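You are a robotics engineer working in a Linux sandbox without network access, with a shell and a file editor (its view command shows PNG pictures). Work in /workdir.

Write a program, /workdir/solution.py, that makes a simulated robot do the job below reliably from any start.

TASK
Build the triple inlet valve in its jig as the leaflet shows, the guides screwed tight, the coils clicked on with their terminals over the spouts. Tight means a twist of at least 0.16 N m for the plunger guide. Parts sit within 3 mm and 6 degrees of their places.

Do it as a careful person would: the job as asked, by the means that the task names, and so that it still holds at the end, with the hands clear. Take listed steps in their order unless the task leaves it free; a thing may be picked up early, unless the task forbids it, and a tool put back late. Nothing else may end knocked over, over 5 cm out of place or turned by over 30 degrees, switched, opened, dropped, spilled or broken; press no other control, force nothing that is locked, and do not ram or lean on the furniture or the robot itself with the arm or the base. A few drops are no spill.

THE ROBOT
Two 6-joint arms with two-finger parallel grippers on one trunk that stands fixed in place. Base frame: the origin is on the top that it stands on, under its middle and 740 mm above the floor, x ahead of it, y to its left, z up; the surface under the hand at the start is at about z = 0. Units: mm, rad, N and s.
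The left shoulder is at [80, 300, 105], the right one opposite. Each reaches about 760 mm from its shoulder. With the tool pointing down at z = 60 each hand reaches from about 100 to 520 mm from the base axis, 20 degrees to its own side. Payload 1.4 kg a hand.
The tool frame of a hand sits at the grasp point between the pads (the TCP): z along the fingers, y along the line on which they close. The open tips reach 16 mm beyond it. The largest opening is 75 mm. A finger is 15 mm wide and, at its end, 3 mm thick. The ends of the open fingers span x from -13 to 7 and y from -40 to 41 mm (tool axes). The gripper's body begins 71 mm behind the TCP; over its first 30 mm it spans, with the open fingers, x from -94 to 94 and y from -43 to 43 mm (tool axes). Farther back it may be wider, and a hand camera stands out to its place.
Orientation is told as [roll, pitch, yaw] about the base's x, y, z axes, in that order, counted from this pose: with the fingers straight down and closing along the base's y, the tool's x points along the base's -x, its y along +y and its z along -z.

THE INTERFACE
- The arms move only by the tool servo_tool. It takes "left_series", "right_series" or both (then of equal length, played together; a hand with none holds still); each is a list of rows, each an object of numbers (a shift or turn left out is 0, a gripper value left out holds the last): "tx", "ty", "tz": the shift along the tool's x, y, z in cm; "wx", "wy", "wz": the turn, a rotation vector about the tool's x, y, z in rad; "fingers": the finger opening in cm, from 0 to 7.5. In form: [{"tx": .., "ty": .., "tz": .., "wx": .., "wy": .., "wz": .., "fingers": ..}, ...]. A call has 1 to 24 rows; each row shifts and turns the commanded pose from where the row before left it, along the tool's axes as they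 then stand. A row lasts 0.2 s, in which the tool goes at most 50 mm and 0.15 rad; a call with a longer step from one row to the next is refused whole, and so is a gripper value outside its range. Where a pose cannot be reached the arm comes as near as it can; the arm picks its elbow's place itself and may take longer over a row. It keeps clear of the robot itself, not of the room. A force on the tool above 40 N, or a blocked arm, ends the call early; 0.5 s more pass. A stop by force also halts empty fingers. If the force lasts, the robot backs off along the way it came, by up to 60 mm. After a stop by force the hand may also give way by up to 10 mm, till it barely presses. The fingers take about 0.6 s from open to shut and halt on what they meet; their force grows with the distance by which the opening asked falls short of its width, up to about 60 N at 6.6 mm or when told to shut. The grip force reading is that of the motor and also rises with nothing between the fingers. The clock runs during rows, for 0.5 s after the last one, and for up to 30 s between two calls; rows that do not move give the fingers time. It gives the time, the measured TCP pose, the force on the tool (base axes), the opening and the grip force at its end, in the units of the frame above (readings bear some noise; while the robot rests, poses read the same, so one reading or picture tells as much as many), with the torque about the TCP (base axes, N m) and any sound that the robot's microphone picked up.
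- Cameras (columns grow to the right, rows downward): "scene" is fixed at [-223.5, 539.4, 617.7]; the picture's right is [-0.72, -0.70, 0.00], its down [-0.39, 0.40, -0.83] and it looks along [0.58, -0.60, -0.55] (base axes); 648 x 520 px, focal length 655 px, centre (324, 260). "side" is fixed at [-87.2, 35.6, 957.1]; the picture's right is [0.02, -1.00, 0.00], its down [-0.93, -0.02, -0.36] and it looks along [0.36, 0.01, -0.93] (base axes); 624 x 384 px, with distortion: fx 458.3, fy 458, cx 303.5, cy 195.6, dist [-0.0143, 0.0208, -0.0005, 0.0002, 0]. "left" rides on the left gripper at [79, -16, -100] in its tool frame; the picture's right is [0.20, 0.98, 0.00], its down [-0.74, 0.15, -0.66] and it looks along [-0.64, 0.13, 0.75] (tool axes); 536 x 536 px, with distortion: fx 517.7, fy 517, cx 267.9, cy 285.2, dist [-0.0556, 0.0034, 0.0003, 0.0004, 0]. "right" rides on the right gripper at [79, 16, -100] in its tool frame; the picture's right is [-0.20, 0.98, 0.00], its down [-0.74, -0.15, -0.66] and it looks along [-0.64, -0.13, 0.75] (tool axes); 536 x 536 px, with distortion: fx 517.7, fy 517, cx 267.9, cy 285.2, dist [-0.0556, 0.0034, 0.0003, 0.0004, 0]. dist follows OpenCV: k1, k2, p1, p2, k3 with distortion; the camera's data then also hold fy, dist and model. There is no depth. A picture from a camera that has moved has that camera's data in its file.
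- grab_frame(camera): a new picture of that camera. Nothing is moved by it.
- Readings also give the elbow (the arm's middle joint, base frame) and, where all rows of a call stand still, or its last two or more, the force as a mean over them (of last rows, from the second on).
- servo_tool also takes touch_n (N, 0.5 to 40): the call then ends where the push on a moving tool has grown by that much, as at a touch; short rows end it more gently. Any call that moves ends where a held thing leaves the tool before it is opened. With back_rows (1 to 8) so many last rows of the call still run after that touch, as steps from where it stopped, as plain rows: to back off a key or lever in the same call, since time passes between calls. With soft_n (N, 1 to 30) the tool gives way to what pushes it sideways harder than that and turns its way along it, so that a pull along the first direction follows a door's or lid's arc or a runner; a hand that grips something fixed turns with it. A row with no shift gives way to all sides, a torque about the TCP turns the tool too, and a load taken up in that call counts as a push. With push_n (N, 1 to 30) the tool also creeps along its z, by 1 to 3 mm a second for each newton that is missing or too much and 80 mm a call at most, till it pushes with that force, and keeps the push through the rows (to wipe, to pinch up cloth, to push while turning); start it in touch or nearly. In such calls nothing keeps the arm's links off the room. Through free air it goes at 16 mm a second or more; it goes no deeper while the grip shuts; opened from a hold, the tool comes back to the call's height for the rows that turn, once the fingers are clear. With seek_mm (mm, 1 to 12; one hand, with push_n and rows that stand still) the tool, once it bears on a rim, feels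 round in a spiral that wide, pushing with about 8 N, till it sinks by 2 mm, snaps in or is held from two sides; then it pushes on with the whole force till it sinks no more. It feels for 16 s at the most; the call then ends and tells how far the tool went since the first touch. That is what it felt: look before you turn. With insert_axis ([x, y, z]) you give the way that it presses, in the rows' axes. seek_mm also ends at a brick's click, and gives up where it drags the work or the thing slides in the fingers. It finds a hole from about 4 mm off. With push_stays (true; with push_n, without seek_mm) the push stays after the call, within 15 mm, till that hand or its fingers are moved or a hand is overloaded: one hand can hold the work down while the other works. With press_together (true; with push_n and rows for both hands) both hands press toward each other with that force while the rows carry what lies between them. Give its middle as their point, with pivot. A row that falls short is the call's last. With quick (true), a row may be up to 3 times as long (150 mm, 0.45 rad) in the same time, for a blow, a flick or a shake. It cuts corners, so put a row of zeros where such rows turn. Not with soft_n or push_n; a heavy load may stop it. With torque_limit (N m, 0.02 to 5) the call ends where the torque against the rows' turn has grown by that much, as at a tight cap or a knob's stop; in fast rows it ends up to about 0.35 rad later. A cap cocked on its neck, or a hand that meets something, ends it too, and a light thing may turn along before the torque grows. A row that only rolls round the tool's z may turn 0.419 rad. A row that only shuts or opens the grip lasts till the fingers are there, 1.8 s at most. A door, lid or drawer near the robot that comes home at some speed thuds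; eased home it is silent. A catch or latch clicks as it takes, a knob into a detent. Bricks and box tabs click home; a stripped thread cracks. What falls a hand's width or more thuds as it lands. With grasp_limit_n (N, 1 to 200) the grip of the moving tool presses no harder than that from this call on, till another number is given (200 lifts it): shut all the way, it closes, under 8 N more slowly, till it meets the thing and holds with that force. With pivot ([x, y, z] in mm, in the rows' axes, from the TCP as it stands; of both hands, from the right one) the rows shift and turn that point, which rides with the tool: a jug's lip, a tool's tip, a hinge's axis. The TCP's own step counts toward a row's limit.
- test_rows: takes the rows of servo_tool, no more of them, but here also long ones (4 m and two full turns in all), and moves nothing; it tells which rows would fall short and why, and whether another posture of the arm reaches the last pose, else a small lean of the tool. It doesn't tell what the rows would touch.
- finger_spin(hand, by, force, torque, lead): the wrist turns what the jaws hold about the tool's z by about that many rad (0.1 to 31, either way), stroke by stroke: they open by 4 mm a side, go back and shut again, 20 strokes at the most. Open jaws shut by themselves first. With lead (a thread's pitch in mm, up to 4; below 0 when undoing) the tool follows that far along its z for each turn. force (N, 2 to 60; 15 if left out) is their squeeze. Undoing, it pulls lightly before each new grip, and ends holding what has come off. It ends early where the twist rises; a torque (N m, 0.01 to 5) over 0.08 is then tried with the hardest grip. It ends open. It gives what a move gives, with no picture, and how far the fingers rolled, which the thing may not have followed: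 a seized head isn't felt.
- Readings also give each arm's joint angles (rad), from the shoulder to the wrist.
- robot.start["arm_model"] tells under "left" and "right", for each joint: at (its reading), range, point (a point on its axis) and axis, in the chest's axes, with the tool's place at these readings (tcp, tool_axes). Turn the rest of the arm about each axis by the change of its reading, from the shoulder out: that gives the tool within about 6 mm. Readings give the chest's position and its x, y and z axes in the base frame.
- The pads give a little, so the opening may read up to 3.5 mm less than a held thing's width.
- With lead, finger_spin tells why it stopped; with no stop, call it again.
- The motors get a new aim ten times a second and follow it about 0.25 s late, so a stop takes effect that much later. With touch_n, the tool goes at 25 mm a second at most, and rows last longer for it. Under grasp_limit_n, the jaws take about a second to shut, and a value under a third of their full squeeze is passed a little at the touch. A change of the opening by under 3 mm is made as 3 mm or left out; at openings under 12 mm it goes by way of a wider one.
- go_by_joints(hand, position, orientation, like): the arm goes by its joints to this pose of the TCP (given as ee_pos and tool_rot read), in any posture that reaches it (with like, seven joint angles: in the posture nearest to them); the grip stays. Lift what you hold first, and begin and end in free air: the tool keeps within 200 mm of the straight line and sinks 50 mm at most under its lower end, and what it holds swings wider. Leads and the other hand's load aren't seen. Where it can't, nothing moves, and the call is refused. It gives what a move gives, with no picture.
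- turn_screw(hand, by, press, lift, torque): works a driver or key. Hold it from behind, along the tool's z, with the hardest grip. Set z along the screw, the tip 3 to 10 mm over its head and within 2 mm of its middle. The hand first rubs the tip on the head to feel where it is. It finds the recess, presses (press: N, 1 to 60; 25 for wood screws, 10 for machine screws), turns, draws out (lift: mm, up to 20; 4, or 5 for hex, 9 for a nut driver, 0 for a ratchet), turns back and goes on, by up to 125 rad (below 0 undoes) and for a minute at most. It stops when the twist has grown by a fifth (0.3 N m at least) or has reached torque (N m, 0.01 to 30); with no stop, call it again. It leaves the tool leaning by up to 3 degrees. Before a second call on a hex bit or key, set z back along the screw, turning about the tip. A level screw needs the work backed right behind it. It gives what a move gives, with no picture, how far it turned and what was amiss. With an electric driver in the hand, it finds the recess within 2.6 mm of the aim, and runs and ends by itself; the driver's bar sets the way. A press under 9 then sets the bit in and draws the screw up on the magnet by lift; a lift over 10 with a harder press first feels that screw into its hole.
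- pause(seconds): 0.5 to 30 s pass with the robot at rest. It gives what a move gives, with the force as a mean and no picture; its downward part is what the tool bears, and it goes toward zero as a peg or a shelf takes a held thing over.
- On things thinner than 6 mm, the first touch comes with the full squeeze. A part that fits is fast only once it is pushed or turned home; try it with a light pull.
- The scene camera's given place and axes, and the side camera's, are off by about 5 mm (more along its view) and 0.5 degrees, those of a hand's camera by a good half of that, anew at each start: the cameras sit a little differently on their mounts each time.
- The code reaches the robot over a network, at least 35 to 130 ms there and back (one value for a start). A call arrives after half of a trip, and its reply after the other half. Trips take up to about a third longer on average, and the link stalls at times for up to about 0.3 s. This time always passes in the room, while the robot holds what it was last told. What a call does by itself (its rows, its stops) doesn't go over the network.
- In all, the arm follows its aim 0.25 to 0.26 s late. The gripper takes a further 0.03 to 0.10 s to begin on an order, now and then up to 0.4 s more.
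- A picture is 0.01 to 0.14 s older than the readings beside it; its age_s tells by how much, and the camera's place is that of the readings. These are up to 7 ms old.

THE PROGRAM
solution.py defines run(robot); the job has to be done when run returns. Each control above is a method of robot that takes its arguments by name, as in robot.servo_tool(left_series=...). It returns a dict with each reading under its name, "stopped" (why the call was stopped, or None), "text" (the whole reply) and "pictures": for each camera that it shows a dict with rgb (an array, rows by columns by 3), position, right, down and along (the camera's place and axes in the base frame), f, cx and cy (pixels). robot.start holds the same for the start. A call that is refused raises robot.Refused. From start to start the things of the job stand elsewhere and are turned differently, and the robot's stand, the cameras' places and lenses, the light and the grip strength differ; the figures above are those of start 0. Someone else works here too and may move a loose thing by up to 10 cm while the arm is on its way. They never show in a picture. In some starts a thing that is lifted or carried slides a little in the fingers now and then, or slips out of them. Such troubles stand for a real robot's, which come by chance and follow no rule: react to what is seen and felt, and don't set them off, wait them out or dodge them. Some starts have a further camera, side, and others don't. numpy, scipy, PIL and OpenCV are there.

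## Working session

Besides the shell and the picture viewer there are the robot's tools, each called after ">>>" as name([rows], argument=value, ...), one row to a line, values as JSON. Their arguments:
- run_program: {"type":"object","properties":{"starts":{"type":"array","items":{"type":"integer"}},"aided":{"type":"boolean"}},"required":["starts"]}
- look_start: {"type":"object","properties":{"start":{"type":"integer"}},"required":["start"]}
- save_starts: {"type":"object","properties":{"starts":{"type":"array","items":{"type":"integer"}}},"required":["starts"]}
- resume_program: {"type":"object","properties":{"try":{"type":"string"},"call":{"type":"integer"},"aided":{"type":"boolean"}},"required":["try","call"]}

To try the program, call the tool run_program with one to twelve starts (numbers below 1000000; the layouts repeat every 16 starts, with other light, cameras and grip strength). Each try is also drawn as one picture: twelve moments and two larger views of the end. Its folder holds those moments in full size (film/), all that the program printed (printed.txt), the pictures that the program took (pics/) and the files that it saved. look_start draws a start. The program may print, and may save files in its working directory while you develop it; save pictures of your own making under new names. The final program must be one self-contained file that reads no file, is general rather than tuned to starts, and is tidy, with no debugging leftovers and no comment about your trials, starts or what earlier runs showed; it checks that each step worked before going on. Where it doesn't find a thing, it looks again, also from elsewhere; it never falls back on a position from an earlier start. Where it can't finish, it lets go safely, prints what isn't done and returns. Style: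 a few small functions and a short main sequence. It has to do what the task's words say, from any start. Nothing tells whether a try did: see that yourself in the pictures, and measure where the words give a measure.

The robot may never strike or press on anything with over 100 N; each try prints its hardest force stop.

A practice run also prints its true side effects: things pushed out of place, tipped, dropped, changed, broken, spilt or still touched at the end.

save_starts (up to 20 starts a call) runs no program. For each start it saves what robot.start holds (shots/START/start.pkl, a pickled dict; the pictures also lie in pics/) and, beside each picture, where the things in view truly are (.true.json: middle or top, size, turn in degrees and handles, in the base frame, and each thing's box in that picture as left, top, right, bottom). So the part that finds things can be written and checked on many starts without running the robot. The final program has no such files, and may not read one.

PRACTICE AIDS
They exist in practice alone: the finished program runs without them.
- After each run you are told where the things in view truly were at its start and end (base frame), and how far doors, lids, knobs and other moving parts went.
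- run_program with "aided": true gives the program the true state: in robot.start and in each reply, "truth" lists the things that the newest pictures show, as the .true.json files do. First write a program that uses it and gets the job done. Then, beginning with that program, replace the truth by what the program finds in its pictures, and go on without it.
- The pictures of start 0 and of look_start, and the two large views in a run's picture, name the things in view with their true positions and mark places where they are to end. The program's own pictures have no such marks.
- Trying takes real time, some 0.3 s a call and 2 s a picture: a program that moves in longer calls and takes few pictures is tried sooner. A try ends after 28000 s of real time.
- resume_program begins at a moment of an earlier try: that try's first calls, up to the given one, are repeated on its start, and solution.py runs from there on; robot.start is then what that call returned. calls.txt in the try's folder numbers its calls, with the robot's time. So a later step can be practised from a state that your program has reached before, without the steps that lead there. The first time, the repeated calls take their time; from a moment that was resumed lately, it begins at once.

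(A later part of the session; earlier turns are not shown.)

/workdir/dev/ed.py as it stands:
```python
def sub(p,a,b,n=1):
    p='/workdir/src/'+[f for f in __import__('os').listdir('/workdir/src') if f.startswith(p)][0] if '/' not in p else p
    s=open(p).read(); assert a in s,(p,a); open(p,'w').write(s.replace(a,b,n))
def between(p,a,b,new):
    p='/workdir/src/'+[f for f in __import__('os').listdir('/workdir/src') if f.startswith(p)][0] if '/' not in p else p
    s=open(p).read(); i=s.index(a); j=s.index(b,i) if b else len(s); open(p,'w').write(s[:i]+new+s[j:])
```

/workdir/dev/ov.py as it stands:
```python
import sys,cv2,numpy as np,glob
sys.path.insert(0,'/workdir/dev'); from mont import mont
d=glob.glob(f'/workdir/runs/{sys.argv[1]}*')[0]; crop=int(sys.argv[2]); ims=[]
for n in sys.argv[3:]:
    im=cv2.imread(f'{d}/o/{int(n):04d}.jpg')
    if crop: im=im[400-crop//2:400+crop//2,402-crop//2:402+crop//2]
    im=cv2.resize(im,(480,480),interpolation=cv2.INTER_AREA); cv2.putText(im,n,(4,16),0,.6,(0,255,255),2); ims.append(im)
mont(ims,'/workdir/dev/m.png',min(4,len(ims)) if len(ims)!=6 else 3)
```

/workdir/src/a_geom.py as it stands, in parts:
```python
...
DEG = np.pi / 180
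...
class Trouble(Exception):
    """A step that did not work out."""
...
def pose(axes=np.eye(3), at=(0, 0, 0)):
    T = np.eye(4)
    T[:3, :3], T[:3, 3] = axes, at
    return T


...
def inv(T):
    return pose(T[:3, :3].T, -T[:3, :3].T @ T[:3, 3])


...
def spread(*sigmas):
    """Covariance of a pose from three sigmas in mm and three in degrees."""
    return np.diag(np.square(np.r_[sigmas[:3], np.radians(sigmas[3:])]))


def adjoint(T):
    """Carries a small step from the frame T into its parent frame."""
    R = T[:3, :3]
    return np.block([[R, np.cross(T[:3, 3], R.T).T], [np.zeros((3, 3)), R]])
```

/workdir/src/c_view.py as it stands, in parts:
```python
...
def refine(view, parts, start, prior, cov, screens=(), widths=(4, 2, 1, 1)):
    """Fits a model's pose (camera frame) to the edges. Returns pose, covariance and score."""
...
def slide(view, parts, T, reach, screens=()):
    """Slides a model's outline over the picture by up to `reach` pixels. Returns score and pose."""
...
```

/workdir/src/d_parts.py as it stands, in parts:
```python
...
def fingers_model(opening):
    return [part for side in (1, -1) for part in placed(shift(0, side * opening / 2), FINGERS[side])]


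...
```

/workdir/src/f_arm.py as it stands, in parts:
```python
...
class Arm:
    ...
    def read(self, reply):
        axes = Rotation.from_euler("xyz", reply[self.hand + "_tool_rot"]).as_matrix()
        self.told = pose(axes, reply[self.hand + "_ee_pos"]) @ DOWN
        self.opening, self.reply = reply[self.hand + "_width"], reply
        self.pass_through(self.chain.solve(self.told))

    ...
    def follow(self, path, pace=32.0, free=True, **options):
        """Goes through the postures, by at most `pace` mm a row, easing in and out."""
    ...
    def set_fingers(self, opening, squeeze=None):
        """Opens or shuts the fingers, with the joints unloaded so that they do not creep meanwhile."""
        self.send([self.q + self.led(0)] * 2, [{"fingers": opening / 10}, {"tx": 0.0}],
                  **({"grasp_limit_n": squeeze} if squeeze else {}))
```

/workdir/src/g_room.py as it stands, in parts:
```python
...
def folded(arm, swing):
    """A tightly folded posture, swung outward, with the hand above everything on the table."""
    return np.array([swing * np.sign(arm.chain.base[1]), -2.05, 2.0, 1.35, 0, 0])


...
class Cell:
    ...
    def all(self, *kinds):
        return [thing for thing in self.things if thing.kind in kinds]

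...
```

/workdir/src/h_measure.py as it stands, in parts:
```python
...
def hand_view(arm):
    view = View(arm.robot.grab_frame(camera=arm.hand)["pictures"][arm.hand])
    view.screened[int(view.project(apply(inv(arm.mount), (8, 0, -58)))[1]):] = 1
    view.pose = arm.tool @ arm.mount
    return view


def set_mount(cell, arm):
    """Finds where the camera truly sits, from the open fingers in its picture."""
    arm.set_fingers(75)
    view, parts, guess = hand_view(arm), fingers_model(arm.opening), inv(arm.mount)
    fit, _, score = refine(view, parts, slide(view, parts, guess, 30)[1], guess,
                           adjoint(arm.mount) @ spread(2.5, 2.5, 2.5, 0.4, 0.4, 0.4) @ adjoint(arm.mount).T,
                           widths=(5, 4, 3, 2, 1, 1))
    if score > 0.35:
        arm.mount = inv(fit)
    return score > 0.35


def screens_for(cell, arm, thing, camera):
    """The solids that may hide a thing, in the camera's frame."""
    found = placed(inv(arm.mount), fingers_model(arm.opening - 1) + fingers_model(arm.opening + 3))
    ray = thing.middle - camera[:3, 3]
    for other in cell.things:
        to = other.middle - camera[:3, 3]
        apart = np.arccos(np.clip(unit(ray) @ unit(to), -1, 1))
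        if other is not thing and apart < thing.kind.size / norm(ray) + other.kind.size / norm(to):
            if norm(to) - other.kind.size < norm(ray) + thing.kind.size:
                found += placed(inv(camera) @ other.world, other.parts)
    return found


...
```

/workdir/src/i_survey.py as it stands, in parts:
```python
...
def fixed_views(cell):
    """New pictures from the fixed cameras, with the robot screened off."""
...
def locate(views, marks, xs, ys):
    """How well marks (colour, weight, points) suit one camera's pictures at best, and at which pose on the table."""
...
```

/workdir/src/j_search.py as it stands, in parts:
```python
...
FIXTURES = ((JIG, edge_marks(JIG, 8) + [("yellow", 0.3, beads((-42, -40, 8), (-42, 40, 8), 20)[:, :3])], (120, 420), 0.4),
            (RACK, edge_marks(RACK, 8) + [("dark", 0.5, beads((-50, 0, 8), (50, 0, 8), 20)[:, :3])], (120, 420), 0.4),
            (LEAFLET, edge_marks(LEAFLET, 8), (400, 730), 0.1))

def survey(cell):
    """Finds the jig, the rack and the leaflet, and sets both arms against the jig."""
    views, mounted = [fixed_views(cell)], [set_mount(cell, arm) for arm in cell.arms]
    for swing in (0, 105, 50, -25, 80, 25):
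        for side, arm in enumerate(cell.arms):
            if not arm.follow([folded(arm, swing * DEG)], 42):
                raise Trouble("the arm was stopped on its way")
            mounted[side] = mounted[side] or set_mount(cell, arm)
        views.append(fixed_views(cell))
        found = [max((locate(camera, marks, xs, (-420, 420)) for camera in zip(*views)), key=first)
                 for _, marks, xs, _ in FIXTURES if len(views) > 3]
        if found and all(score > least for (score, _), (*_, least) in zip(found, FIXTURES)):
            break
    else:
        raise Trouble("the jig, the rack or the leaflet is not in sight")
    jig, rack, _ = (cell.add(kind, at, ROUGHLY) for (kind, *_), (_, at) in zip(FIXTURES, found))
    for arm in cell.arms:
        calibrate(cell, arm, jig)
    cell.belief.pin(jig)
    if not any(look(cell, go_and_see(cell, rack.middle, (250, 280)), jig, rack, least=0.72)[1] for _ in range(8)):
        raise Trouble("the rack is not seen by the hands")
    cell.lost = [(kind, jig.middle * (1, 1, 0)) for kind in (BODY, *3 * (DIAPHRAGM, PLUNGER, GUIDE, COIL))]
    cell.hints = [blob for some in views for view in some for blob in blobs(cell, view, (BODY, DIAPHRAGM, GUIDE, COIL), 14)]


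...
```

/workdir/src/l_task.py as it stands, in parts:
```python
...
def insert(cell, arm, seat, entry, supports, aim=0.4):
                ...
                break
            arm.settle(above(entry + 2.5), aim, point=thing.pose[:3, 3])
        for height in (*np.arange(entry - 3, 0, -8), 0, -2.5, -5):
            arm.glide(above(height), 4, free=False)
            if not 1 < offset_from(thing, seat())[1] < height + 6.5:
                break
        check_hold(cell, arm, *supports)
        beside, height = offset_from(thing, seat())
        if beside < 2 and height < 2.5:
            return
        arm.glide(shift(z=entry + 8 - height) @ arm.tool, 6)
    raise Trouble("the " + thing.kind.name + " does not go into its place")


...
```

```bash
cd /workdir && python3 - <<'E'
exec(open('/workdir/dev/ed.py').read())
between('h_','def set_mount','def screens_for','''def fit_mount(arm):
    """Where the camera truly sits, from the open fingers in its picture: score and pose."""
    view, parts, guess = hand_view(arm), fingers_model(arm.opening), inv(arm.mount)
    fit, _, score = refine(view, parts, slide(view, parts, guess, 30)[1], guess,
                           adjoint(arm.mount) @ spread(2.5, 2.5, 2.5, 0.4, 0.4, 0.4) @ adjoint(arm.mount).T,
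                           widths=(5, 4, 3, 2, 1, 1))
    return score, inv(fit)


''')
between('j_','def survey','    jig, rack, _ =','''def find_fixtures(cell):
    """Swings the folded arms about till the fixed cameras show the fixtures; returns poses and pictures."""
    views, mounts = [fixed_views(cell)], {arm: [] for arm in cell.arms}
    for swing in (0, 105, 50, -25, 80, 25):
        for arm in cell.arms:
            arm.set_fingers(75)
            if not arm.follow([folded(arm, swing * DEG)], 42):
                raise Trouble("the arm was stopped on its way")
            mounts[arm].append(fit_mount(arm))
        views.append(fixed_views(cell))
        found = [max((locate(camera, marks, xs, (-420, 420)) for camera in zip(*views)), key=first)
                 for _, marks, xs, _ in FIXTURES if len(views) > 3]
        if found and all(score > least for (score, _), (*_, least) in zip(found, FIXTURES)):
            for arm in cell.arms:
                arm.mount = max(mounts[arm], key=first)[1]
            return [at for _, at in found], [view for some in views for view in some]
    raise Trouble("the jig, the rack or the leaflet is not in sight")


def survey(cell):
    """Finds the jig, the rack and the leaflet, and sets both arms against the jig."""
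    places, views = find_fixtures(cell)
''')
sub('j_','for (kind, *_), (_, at) in zip(FIXTURES, found))','for (kind, *_), at in zip(FIXTURES, places))')
sub('j_','for some in views for view in some for blob','for view in views for blob')
sub('l_','if beside < 2 and height < 2.5:','if beside < 3.5 and height < 3:')
E
awk '/STEP fit_diaphragm \(0/{f=1} f' runs/037_start105/log.txt | sed -n '4,32p' | grep -v "see jig" | cut -c1-140; python3 dev/ov.py 037_start105 0 150 $(ls runs/037_start105/o | awk -F. '$1>150&&$2=="jpg"{print $1+0}' | head -2)
```

```text
[ 142   229s] fetch diaphragm@[389. -60.  10.]
[ 142   229s]  pick right diaphragm@[389. -60.  10.]
[ 142   229s]   reach_for right diaphragm@[389. -60.  10.]
[ 143   230s]      fingers 27.0 -> 26.8 0.1 crept [ 0.2  0.2 -0.2]
[ 146   233s]      see diaphragm ok s=0.72  (-1.0 -0.1 1.3 -0.0 -0.0 -0.0)
[ 147   233s]      glide [390. -60.  41.] err (-1.1 0.2 -0.7 -0.0 0.1 0.1) F [2.5, 2.5, 2.3]
[ 148   234s]      see diaphragm ok s=0.71  (-0.6 -0.1 1.2 0.0 -0.1 0.0)
[ 149   235s]      glide [390. -60.  27.] err (-0.5 0.6 0.8 0.1 -0.0 0.0) F [1.2, 1.0, 1.5]
[ 149   235s]   close_on right diaphragm@[389. -60.  10.]
[ 150   236s]      see diaphragm ok s=0.71  (-0.6 -0.0 0.8 -0.0 -0.1 0.0)
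[ 152   237s]      settle (-0.3 0.9 1.1 0.1 -0.0 0.0) -> (-0.3 0.7 0.4 0.1 -0.0 0.0) 2
[ 153   238s]       >> servo_tool {'grasp_limit_n': 3} stopped in row 4 (right hand): the force on the tool passed its limit at 40 N (the re
[ 153   238s]      fingers 0 -> 5.2 22.2 crept [2.79 1.27 4.49]
[ 154   239s]       >> servo_tool {} None stops so far: 1, the hardest at 40 N
[ 154   239s]      fingers 26.8 -> 27.0 0.1 crept [-0.31 -0.48 -0.71]
[ 155   240s]      see diaphragm ok s=0.71 WIDE (2.7 1.0 0.1 0.0 -0.1 -0.0)
[ 156   241s]       >> servo_tool {} None stops so far: 1, the hardest at 40 N
[ 157   241s]       >> servo_tool {} None stops so far: 1, the hardest at 40 N
[ 158   242s]       >> servo_tool {} None stops so far: 1, the hardest at 40 N
[ 158   242s]      settle (0.2 -0.3 4.3 0.2 -0.8 -0.0) -> (-0.6 -0.6 -0.6 -0.3 -0.1 -0.2) 3
[ 159   243s]       >> servo_tool {'grasp_limit_n': 3} None stops so far: 1, the hardest at 40 N
[ 159   243s]      fingers 0 -> 8.8 2.5 crept [-0.16 -0.1  -0.02]
[ 160   244s]      >> servo_tool {} None stops so far: 1, the hardest at 40 N
[ 160   244s]     glide [392. -60.  55.] err (0.5 0.9 -2.1 -0.2 0.3 0.0) F [-1.3, -1.5, -1.5]
[ 161   245s]     see diaphragm* ok s=0.67  (-1.1 0.1 1.5 0.3 -0.1 0.3)
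```

View /workdir/dev/m.png

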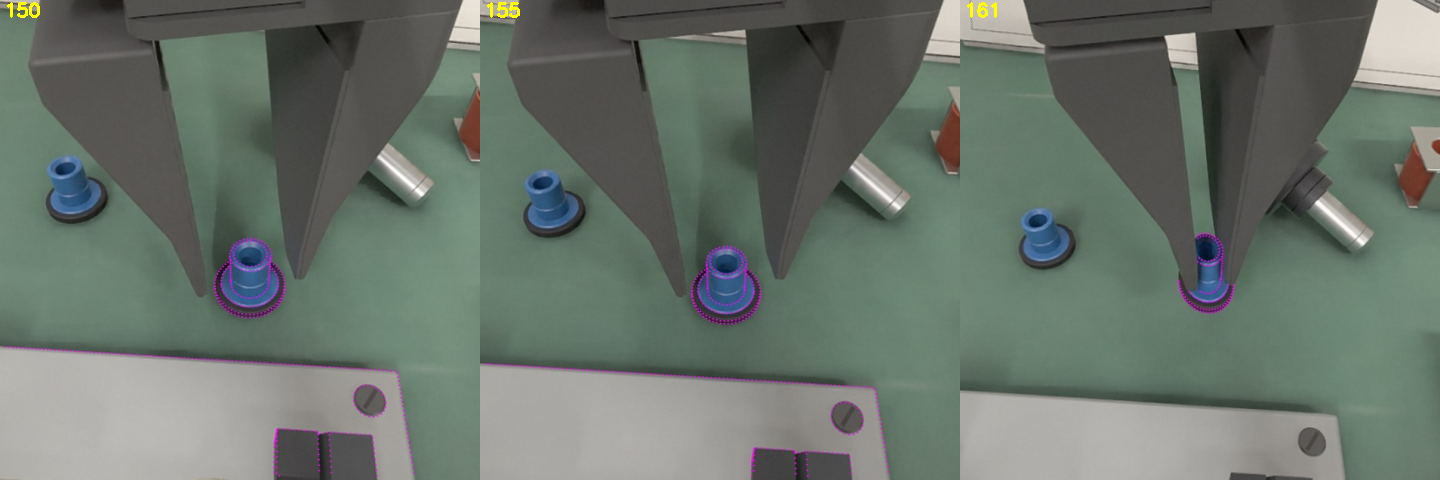

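```bash
cd /workdir && wc -l src/* && cat src/e_chain.py src/f_arm.py
```

```text
  114 src/a_geom.py
  102 src/b_solid.py
  110 src/c_view.py
  142 src/d_parts.py
   57 src/e_chain.py
  197 src/f_arm.py
  248 src/g_room.py
  131 src/h_measure.py
  109 src/i_survey.py
  184 src/j_search.py
  148 src/k_handle.py
  136 src/l_task.py
  177 src/m_main.py
 1855 total
# ---------------------------------------------------------------- arm geometry

class Chain:
    """An arm's links. Angles: swing, shoulder, elbow and wrist pitch (downward), wrist tilt, roll."""
    AXES = np.array([Z, Y, Y, Y, Z, X])

    def __init__(self, start, hand):
        told, used = start["arm_model"][hand], [0, 1, 3, 4, 5, 6]
        chest = pose(np.transpose(start["chest axes"]), start["chest position"])
        points, axes = apply(chest, told["point"])[used], np.array(told["axis"])[used] @ chest[:3, :3].T
        tool = chest @ pose(Rotation.from_matrix(np.transpose(told["tool_axes"])).as_matrix(), told["tcp"])
        wrist = points[5] + axes[5] * (axes[5] @ (points[4] - points[5]))
        self.base = np.r_[points[0, :2], points[1, 2]]
        self.lengths = np.r_[0, norm(np.diff([self.base, *points[1:4], wrist], axis=0)), 0]
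        self.tool = pose(np.c_[-Z, Y, X]) @ shift(*-apply(inv(tool), wrist))
        q = self.solve(tool)
        senses = np.sign(np.sum(self.joints(q)[1] * axes, 1))[:, None]
        self.low, self.high = np.sort(q[:, None] + senses * (told["range"] - np.c_[told["at"]])[used]).T

    def frames(self, q):
        """The frames of the six links and of the tool, for an array of postures."""
        found = [shift(*self.base)]
        for length, axis, angles in zip(self.lengths, self.AXES, np.moveaxis(q, -1, 0)):
            found.append(found[-1] @ shift(length) @ turns(axis, angles))
        return found[1:] + [found[-1] @ self.tool]

    def joints(self, q):
        """A point on each joint's axis, and its direction."""
        links = np.array(self.frames(q)[:6])
        return links[:, :3, 3], np.einsum("jab,jb->ja", links[:, :3, :3], self.AXES)

    def jacobian(self, q):
        """The tool's step, in its own frame, for a turn of each joint."""
        tool, (points, axes) = self.frames(q)[-1], self.joints(q)
        return np.c_[np.cross(axes, tool[:3, 3] - points) @ tool[:3, :3], axes @ tool[:3, :3]].T

    def solve(self, tools):
        """The postures that give these tool poses; an elbow angle of 0 means out of reach."""
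        flange = tools @ inv(self.tool)
        x, y, z = np.moveaxis(flange[..., :3, 3] - self.base, -1, 0)
        _, offset, upper, fore, hand, _ = self.lengths
        swing = np.arctan2(y, x)
        R = turns(Z, -swing) @ flange
        pitch = np.arctan2(-R[..., 2, 0], R[..., 0, 0])
        out, down = np.hypot(x, y) - offset - hand * np.cos(pitch), -z - hand * np.sin(pitch)
        elbow = np.arccos(np.clip((out ** 2 + down ** 2 - upper ** 2 - fore ** 2) / (2 * upper * fore), -1, 1))
        shoulder = np.arctan2(down, out) - np.arctan2(fore * np.sin(elbow), upper + fore * np.cos(elbow))
        return np.stack([swing, shoulder, elbow, pitch - shoulder - elbow, np.arcsin(R[..., 1, 0].clip(-1, 1)),
                         np.arctan2(-R[..., 1, 2], R[..., 1, 1])], -1)

    def leeway(self, q):
        """How far the postures are from the joints' limits, a straight elbow and a wrist over the base."""
        _, offset, upper, fore, hand, _ = self.lengths
        out = offset + np.cos(np.cumsum(q[..., 1:4], -1)) @ (upper, fore, hand)
        return np.min([(q - self.low).min(-1), (self.high - q).min(-1), q[..., 2] / 2 - 0.15, out / 300 - 0.25], 0)


# ---------------------------------------------------------------- what is known, and how well

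class Belief:
    """One Kalman filter over the errors of the arms' models and of the things' poses."""

    def __init__(self):
        self.cov, self.owners = np.zeros((0, 0)), []

    def add(self, owner, cov):
        owner.slot = np.arange(len(cov)) + len(self.cov)
        self.cov = block_diag(self.cov, cov)
        self.owners.append(owner)

    def fade(self, slot, kept, cov):
        """Keeps only a share of what was learnt of some errors; they tend to the covariance `cov`."""
        kept = np.broadcast_to(kept, len(slot))
        self.cov[slot] *= kept[:, None]
        self.cov[:, slot] *= kept
        self.cov[np.ix_(slot, slot)] += cov * (1 - np.outer(kept, kept))

    def learn(self, H, before, after, change):
        """A pose that depends on the errors by H, of covariance `before`, was measured."""
        gain = self.cov @ H.T @ np.linalg.inv(before)
        self.cov -= gain @ (before - after) @ gain.T
        self.cov = (self.cov + self.cov.T) / 2
        for owner in self.owners:
            owner.correct(gain[owner.slot] @ change)

    def pin(self, owner):
        """Takes a pose as exact from now on, so that all else is known relative to it."""
        H = np.eye(len(self.cov))[owner.slot]
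        self.learn(H, H @ self.cov @ H.T, 1e-10 * np.eye(6), np.zeros(6))


# ---------------------------------------------------------------- the arms

BAND = np.array([4.5, 14, 13, 8, 8, 8]) / 1000
PLAY = np.radians([0.15, 0, 0, 0, 0.12, 0.08])
SCATTER = np.array([1.8, 2.6, 2.6, 2.0, 2.0, 2.2]) / 1000
SUBSETS = np.array(list(itertools.product((0, 1), repeat=6))[1:])
DRIFT = np.diag(np.radians([0.1, 0.07, 0.07, 0.12, 0.12, 0.15]) ** 2)


def row_of(move):
    return dict(zip(("tx", "ty", "tz", "wx", "wy", "wz"), np.r_[move[:3] / 10, move[3:]].tolist()))


def rows_between(a, b):
    move = as_step(inv(a) @ b)
    n = int(max(norm(move[:3]) / 48, norm(move[3:]) / 0.145)) + 1
    return [row_of(np.r_[turn(-move[3:] * i / n)[:3, :3] @ move[:3], move[3:]] / n) for i in range(n)]


class Arm:
    """An arm, with a model of how its true pose differs from its readings."""

    def __init__(self, robot, hand, belief):
        self.robot, self.hand, self.belief, self.chain = robot, hand, belief, Chain(robot.start, hand)
        self.errors = np.zeros((5, 6))
        self.offset, self.sag, self.drift, self.stand, self.flange = self.errors
        self.sag[3:5] = 0.42 * DEG
        belief.add(self, block_diag(np.eye(6) * (2.2 * DEG) ** 2, np.eye(6) * (0.2 * DEG) ** 2, DRIFT,
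                                    spread(5, 5, 5, 1.5, 1.5, 1.5), spread(1.5, 1.5, 1.5, 0.6, 0.6, 0.6)))
        self.play, self.lead = np.zeros(6), np.outer((-0.8, 0.8), BAND)
        self.q = self.load = self.grip = None
        self.read(robot.start)
        self.command, self.snapped, self.shunned = self.told, False, []
        self.mount = inv(self.told) @ View(robot.start["pictures"][hand]).pose

    def correct(self, change):
        self.errors += change.reshape(5, 6)

    def read(self, reply):
        axes = Rotation.from_euler("xyz", reply[self.hand + "_tool_rot"]).as_matrix()
        self.told = pose(axes, reply[self.hand + "_ee_pos"]) @ DOWN
        self.opening, self.reply = reply[self.hand + "_width"], reply
        self.pass_through(self.chain.solve(self.told))

    def pass_through(self, q):
        moved, self.q = (0 * q if self.q is None else q - self.q), q
        self.play = np.clip(self.play - moved, -PLAY, PLAY)
        kept = np.exp(-abs(moved) / 0.08 - norm(moved) / 0.5)
        self.drift *= kept
        self.belief.fade(self.slot[12:18], kept, DRIFT)

    def torques(self, q):
        """What the hand's weight puts on the joints (N m)."""
        points, axes = self.chain.joints(q)
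        return -0.011 * np.cross(axes, apply(self.chain.frames(q)[-1], (-44, 0, -105)) - points)[:, 2]

    def slack(self, q):
        """True angles less read ones."""
        return self.offset + self.sag * self.torques(q) + self.drift + self.play

    def frames(self, q):
        """The true frames of links and tool at the readings q."""
        found = [step(self.stand) @ T for T in self.chain.frames(q + self.slack(self.q))]
        return found[:-1] + [found[-1] @ step(self.flange)]

    @property
    def tool(self):
        return self.frames(self.q)[-1]

    def solve(self, tools):
        """The readings at which the tool truly has these poses."""
        return self.chain.solve(inv(step(self.stand)) @ tools @ inv(step(self.flange))) - self.slack(self.q)

    def sensitivity(self):
        """The tool's step for a change of each of the errors."""
        J = self.chain.jacobian(self.q + self.slack(self.q))
        return np.c_[J, J * self.torques(self.q), J, adjoint(inv(self.tool)), np.eye(6)]

    def call(self, control, **arguments):
        """Runs a control; tells whether it ran to its end."""
        self.read(getattr(self.robot, control)(**arguments))
        self.snapped |= "snap" in self.reply["text"]
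        whole = not self.reply["stopped"] and "out of reach" not in self.reply["text"]
        if not whole:
            self.command = self.told
        return whole

    def send(self, postures, then=(), **options):
        """Commands the postures one after the other, and then some plain rows."""
        poses = [self.command, *self.chain.frames(np.array(postures))[-1]]
        rows, self.command = [row for a, b in zip(poses, poses[1:]) for row in rows_between(a, b)] + [*then], poses[-1]
        return all(self.call("servo_tool", **{self.hand + "_series": rows[i:i + 24]}, **options)
                   for i in range(0, len(rows), 24))

    def led(self, ways):
        """What a command has to run ahead of joints that move these ways, for their friction."""
        return np.where(ways > 0, self.lead[1], np.where(ways < 0, self.lead[0], self.lead.mean(0)))

    def meets_itself(self, postures):
        """Asks the robot whether it would refuse to go through these postures, with a little to spare."""
        commands = postures + 1.5 * self.led(np.diff([self.q, *postures], axis=0))
        poses = [self.command, *self.chain.frames(commands)[-1]]
        rows = [row_of(as_step(inv(a) @ b)) for a, b in zip(poses, poses[1:])]
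        try:
            return "would meet" in self.robot.test_rows(**{self.hand + "_series": rows})["text"]
        except self.robot.Refused:
            return True

    def learn_lead(self, ways):
        lag = (self.chain.solve(self.command) - self.q).clip(-2.5 * BAND, 2.5 * BAND)
        self.lead += 0.3 * (lag - self.lead) * [ways < 0, ways > 0]

    def follow(self, path, pace=32.0, free=True, **options):
        """Goes through the postures, by at most `pace` mm a row, easing in and out."""
        corners = np.array([self.q, *path])
        fine = np.vstack([np.linspace(a, b, 20, endpoint=False) for a, b in zip(corners, corners[1:])] + [path[-1]])
        places = self.chain.frames(fine)[-1][:, :3, 3]
        way = np.r_[0, np.cumsum(np.maximum(norm(np.diff(places, axis=0)), 290 * norm(np.diff(fine, axis=0))) + 1e-9)]
        n = int(way[-1] / pace) + 3
        marks = np.cumsum(np.minimum(np.arange(1, n + 1), np.arange(n, 0, -1)).clip(max=3))
        postures = np.transpose([np.interp(marks / marks[-1] * way[-1], way, angles) for angles in fine.T])
        moves = np.diff([self.q, *postures], axis=0)
        ways = moves * (abs(moves).sum(0) > 0.003)
        for q in postures[:-1] if free else ():
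            self.pass_through(q)
        commands = postures + self.led(ways)
        whole = self.send([*commands, commands[-1]], **options)
        if whole and free:
            self.learn_lead(ways[-1])
        return whole

    def glide(self, goal, pace=12.0, free=True):
        """Moves the tool straight to a pose."""
        start, move = self.tool, as_step(inv(self.tool) @ goal)
        path = self.solve(np.array([start @ step(move * share) for share in np.linspace(0.25, 1, 4)]))
        if self.chain.leeway(path).min() < -0.025 or not self.follow(path, pace, free):
            raise Trouble("the hand could not go where it should")

    def settle(self, goal, across=0.5, along=1.0, point=(0, 0, 16), tries=8):
        """Nudges the fewest joints till a point of the tool is within these distances of its goal."""
        scale = np.array([across, across, along, 1.0 * DEG, 1.0 * DEG, 1.2 * DEG])
        kick = np.full(6, 0.4)
        for _ in range(tries):
            weigh = adjoint(shift(*-apply(self.tool, point)) @ self.tool) / scale[:, None]
            error, J = weigh @ as_step(inv(self.tool) @ goal), weigh @ self.chain.jacobian(self.q)
            if max(norm(error[:2]), *abs(error[2:])) < 1:
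                break
            moves = np.linalg.pinv(J * SUBSETS[:, None]) @ error * SUBSETS
            move = moves[np.argmin(norm(moves @ J.T - error) ** 2 + SUBSETS @ (norm(J.T) * SCATTER) ** 2)]
            ways, before = np.sign(move), self.q
            aim = before + move + ways * (PLAY + ways * self.play) + self.led(ways)
            if not self.send([aim + ways * kick * BAND, aim, aim]):
                break
            self.learn_lead(ways)
            stuck = (self.q - before) * ways < np.minimum(abs(move) / 2, 0.002)
            kick = np.where(stuck, kick + 0.5, 0.4)

    def set_fingers(self, opening, squeeze=None):
        """Opens or shuts the fingers, with the joints unloaded so that they do not creep meanwhile."""
        self.send([self.q + self.led(0)] * 2, [{"fingers": opening / 10}, {"tx": 0.0}],
                  **({"grasp_limit_n": squeeze} if squeeze else {}))
```

```bash
cd /workdir && cat src/g_room.py
```

```text
# ---------------------------------------------------------------- the work cell and the room in it

def beads(a, b, radius, gap=None):
    """Spheres (x, y, z, radius) along a line."""
    centres = np.linspace(a, b, int(np.ceil(norm(np.subtract(a, b)) / (gap or radius))) + 1)
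    return np.c_[centres, np.full(len(centres), radius)]


def moved(T, spheres):
    centres = apply(T, spheres[:, :3])
    return np.concatenate([centres, np.broadcast_to(spheres[:, 3:], centres.shape[:-1] + (1,))], -1)


def gaps_between(spheres, others):
    """For each row of `spheres` its least distance from `others` (one set, or one for each row)."""
    a, b = spheres[..., :3], others[..., :3]
    squares = (a ** 2).sum(-1)[..., None] + (b ** 2).sum(-1)[..., None, :] - 2 * a @ np.swapaxes(b, -1, -2)
    return (np.sqrt(squares.clip(0)) - spheres[..., 3:] - others[..., None, :, 3]).min((-1, -2))


def hand_spheres(arm, opening):
    camera = arm.mount[:3, 3] + (2, 0, -3)
    found = [beads((-44, 0, -112), (-44, 0, -130), 31), beads((-15, 0, -115), camera, 13), beads(camera, camera, 17)]
    found += [beads((x, -30, -84), (x, 30, -84), 14, 25) for x in (-80, -56, -32, -8)]
    for z, back, radius in ((14.3, -6, 1.7), (8, -11.5, 2.2), (0, -18.5, 3), (-11, -28, 4), (-24, -39, 6.5),
                            (-42, -54, 10), (-66, -94, 10)):
        for y in (radius + opening / 2, -radius - opening / 2):
            found.append(beads((back + radius, y, z), (8 - radius, y, z), radius, 2.4 * radius + 2))
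    return np.vstack(found)


LINKS = (beads((0, 0, -70), (15, 0, 0), 49), beads((45, 0, 0), (264, 0, 0), 40),
         np.vstack([beads((0, 0, 0), (55, 0, 50), 52), beads((100, 0, 45), (252, 0, 0), 38)]),
         beads((10, 0, 30), (74, 0, 42), 38), beads((0, 0, 0), (20, 0, 0), 33))
POLE = np.vstack([beads((0, 0, 15), (0, 0, 40), 62), beads((0, 0, 75), (0, 0, 75), 48),
                  beads((-12, 0, 120), (-190, 0, 560), 30)])


def feet(cell):
    """The arms' feet, as widely as the robot's own guard keeps clear of them."""
    return np.vstack([beads((x - 9, y - 80, 30), (x - 9, y + 80, 30), 30) for x, y, _ in
                      (arm.chain.base for arm in cell.arms)])


def link_spheres(frames):
    return [moved(T, spheres) for T, spheres in zip(frames, LINKS)]


def folded(arm, swing):
    """A tightly folded posture, swung outward, with the hand above everything on the table."""
    return np.array([swing * np.sign(arm.chain.base[1]), -2.05, 2.0, 1.35, 0, 0])


def parked(arm):
    """The posture in which an arm leaves the most room to the other one."""
    return folded(arm, 50 * DEG) + (0, 0.38, -0.33, 0.1, 0, 0)


class Thing:
    """A thing and its pose: in the room, or in the tool's frame while an arm holds it."""

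    def __init__(self, kind, at, cov, belief):
        self.kind, self.pose, self.source, self.belief = kind, at, at, belief
        self.holder, self.done = None, False
        belief.add(self, cov)

    def correct(self, change):
        self.pose = self.pose @ step(change)

    def put(self, at, cov):
        self.pose = at
        self.belief.fade(self.slot, 0.0, cov)

    @property
    def world(self):
        return self.holder.tool @ self.pose if self.holder else self.pose

    @property
    def squashed(self):
        return self.kind.upright is DIAPHRAGM and self.holder is not None

    @property
    def parts(self):
        """The thing's model; rubber is squashed between the fingers."""
        if not self.squashed:
            return self.kind.parts
        squash, across = np.eye(4), self.pose[1, :3]
        squash[:3, :3] -= np.outer(across, across) * np.clip(1 - (self.holder.opening + 0.4) / 12, 0, 0.6)
        return placed(squash, self.kind.parts)

    @property
    def stirs(self):
        """How the thing may have moved since its last picture: covariances, and how much better each has to fit."""
        if self.holder:
            to_thing, down = adjoint(inv(self.pose) @ shift(z=10)), np.r_[self.world[2, :3], 0, 0, 0]
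            usual, pivoted = (to_thing @ cov @ to_thing.T for cov in
                              (spread(0.15, 0.08, 0.25, 0.15, 0.5, 0.3), spread(1.2, 0.6, 2, 1.2, 10, 2.4)))
            return [(usual, 1), (3 * usual + 25 * np.outer(down, down), 1.15), (pivoted, 1.4)]
        usual = spread(0.4, 0.4, 0.03, 0.05, 0.05, 0.3) * bool(self.kind.grips)
        return [(usual, 1), (64 * usual, 1.15)][:1 + (usual.any() and self.kind is not PLUNGER)]

    @property
    def middle(self):
        return apply(self.world, self.kind.middle)

    def distance(self, points):
        """How far points lie outside the thing, at the least."""
        points = apply(inv(self.world), np.atleast_2d(points))
        gaps = outside(self.kind.planes, points)
        near = gaps < 20
        gaps[near] = np.maximum(gaps[near], np.min([outside(planes, points[near]) for planes in self.kind.pieces], 0))
        return gaps


UNKNOWN_HEIGHT = 35.0  # kept free over the table while parts are unaccounted for
STRAY_HEIGHT = 16.0  # kept free on every journey, as someone may have moved a part


class Cell:
    """The robot and everything that is known around it."""

    def __init__(self, robot):
        self.robot, self.belief, self.things = robot, Belief(), []
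        self.arms = [Arm(robot, hand, self.belief) for hand in ("left", "right")]
        self.lost, self.hints, self.failures = [], [], []
        self.floor, self.margins, self.dice = UNKNOWN_HEIGHT, 1.0, np.random.default_rng(0)

    def add(self, kind, at, cov):
        self.things.append(Thing(kind, at, cov, self.belief))
        return self.things[-1]

    def all(self, *kinds):
        return [thing for thing in self.things if thing.kind in kinds]

    def lose(self, thing):
        """Notes that a thing has to be looked for, near where it was last."""
        self.things.remove(thing)
        self.lost.append((thing.kind.upright, thing.middle * (1, 1, 0)))

    def other(self, arm):
        return self.arms[arm is self.arms[0]]

    def bounds(self):
        """The corners of the space that is taken to be free of walls."""
        places = np.array([(0, -470, 0), (570, 470, 0)] + [t.middle for t in self.things if t.kind.grips])
        return np.r_[places.min(0)[:2] - (400, 135), self.floor], places.max(0) + (120, 135, 1000)


def clearance(cell, arm, q, opening, without=(), floor=0.0):
    """For an array of postures, the distances to what the robot guards, the other arm, the pole and the room."""
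    frames, other = arm.frames(q), cell.other(arm)
    hand = hand_spheres(arm, opening)
    if arm.load and arm.load not in without:
        hand = np.vstack([hand, np.pad(apply(arm.load.pose, arm.load.kind.skin), ((0, 0), (0, 1)))])
    as_read, hand, links = moved(arm.chain.frames(q)[-1], hand), moved(frames[-1], hand), link_spheres(frames)
    spheres = np.concatenate([hand, *links[1:]], 1)
    resting = other.frames(parked(other))
    resting = np.vstack([*link_spheres(resting), moved(resting[-1], hand_spheres(other, 75)[::3] + (0, 0, 0, 10))])
    guarded = np.minimum(gaps_between(as_read, feet(cell)), gaps_between(hand, np.concatenate(links[:2], 1)))
    to_robot = guarded, gaps_between(spheres, resting), gaps_between(spheres, POLE)
    low, high = cell.bounds()
    low[2] = max(low[2], floor)
    least = (np.minimum(spheres[..., :3] - low, high - spheres[..., :3]) - spheres[..., 3:]).min((1, 2))
    owner, spheres = np.repeat(np.arange(len(q)), spheres.shape[1]), spheres.reshape(-1, 4)
    for thing in cell.things:
        if not thing.holder and thing not in without:
            near = np.flatnonzero(spheres[:, 2] - spheres[:, 3] < thing.middle[2] + thing.kind.size + 30)
            near = near[norm(spheres[near, :3] - thing.middle) - spheres[near, 3] < thing.kind.size + 30]
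            gaps = thing.distance(spheres[near, :3]) - spheres[near, 3] - 8 * (thing.kind is LEAFLET)
            np.minimum.at(least, owner[near], gaps)
    return np.array([*to_robot, least])


def pose_costs(cell, arm, tools, opening, rise=0.0, without=(), margin=2.5):
    """How awkward each tool pose is, with the way up from it; infinite where it cannot be taken."""
    flat = tools.reshape(-1, 4, 4)
    q = np.array([arm.solve(shift(z=z) @ flat) for z in ((0, rise / 2, rise) if rise else (0,))])
    leeway, room = arm.chain.leeway(q).min(0), np.zeros((len(flat), 4))
    able = np.flatnonzero(leeway > 0.03)
    for some in np.array_split(able, len(able) // 300 + 1) if len(able) else ():
        room[some] = np.min([clearance(cell, arm, row[some], opening, without) for row in q], 0).T
    costs = (((0.22 - leeway).clip(0) / 0.1) ** 2 + norm((np.add(margin, (9, 17, 12, 9)) - room).clip(0) / 3) ** 2
             + 12 * (1 + flat[:, 2, 2]) + 0.15 * q[0, :, 5] ** 2
             + sum(25 * np.exp(-(norm(q - posture).min(0) / near) ** 2)
                   for posture in arm.shunned for near in (0.1, 0.4)))
    return np.where((room + (5, -8, 0, 0)).min(1) > margin, costs, np.inf).reshape(tools.shape[:-2])


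def is_refused(cell, arm, path):
    """Whether the robot's own guard would stop an arm on its way through these postures."""
    corners = [arm.q, *path]
    q = np.vstack([np.linspace(a, b, 24 // len(path) + 1)[1:] for a, b in zip(corners, corners[1:])])
    return clearance(cell, arm, q, arm.opening)[:3].min() < 35 and arm.meets_itself(q)


def routes(cell, arm, goal):
    """Yields ever longer ways to the goal that are well clear of everything, from lazily checked road maps."""
    ends = np.array([arm.q, goal])
    cramped = clearance(cell, arm, ends, arm.opening, floor=STRAY_HEIGHT)[:, None] - 3

    def roomy(q):
        wanted = np.min(cramped + 55 * norm(q[:, None, :5] - ends[:, :5]), -1).clip(max=4 + 20 * cell.margins)
        leeway = min(arm.chain.leeway(ends).min() - 0.01, 0.02)
        return (clearance(cell, arm, q, arm.opening, floor=STRAY_HEIGHT) > wanted).all(0) & (arm.chain.leeway(q) > leeway)

    for count, scatter in ((0, 0), (60, 0.15), (150, 0.35), (250, 0.7)):
        nodes = arm.q + cell.dice.uniform(-0.4, 1.4, (count, 1)).clip(0, 1) * (goal - arm.q)
        nodes += scatter * (cell.dice.normal(size=(count, 6)) - (0, 0.6, 0.3, 0, 0, 0))
        nodes = np.vstack([ends, nodes[roomy(nodes)] if count else nodes])
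        lengths, checked = norm(nodes[:, None] - nodes) + 0.3, set()
        for _ in range(250):
            before = dijkstra(lengths, indices=1, return_predecessors=True)[1]
            if before[0] < 0:
                break
            route = [0]
            while route[-1] != 1:
                route.append(before[route[-1]])
            for a, b in zip(route, route[1:]):
                if (a, b) not in checked and not roomy(np.linspace(*nodes[[a, b]], int(lengths[a, b] / 0.04))).all():
                    break
                checked.add((a, b))
            else:
                yield nodes[route[1:]]
                a, b = route[:2] if is_refused(cell, arm, nodes[route[1:2]]) else route[-2:]
            lengths[a, b] = lengths[b, a] = 0


def go_to(cell, arm, goal, sink=0.0):
    """Takes an arm to a posture from which its hand can go straight down by `sink`."""
    onward = [arm.solve(shift(z=-sink) @ arm.frames(goal)[-1]), goal] if sink else []
    for path in itertools.islice(routes(cell, arm, goal), 12 * (arm.chain.leeway(goal) > -0.02)):
        if not is_refused(cell, arm, [*path, *onward]):
            if not all(arm.follow([q]) for q in path):
                raise Trouble("the arm was stopped on its way")
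            return
    arm.shunned.append(goal)
    raise Unreachable("there is no free way for the arm")


def travel(cell, arm, goal, sink=0.0):
    """Like go_to, with the other arm parked first."""
    other = cell.other(arm)
    if norm(other.q - parked(other)) > 0.15:
        go_to(cell, other, parked(other))
    if norm(arm.q - goal) > 0.01:
        go_to(cell, arm, goal, sink)
```

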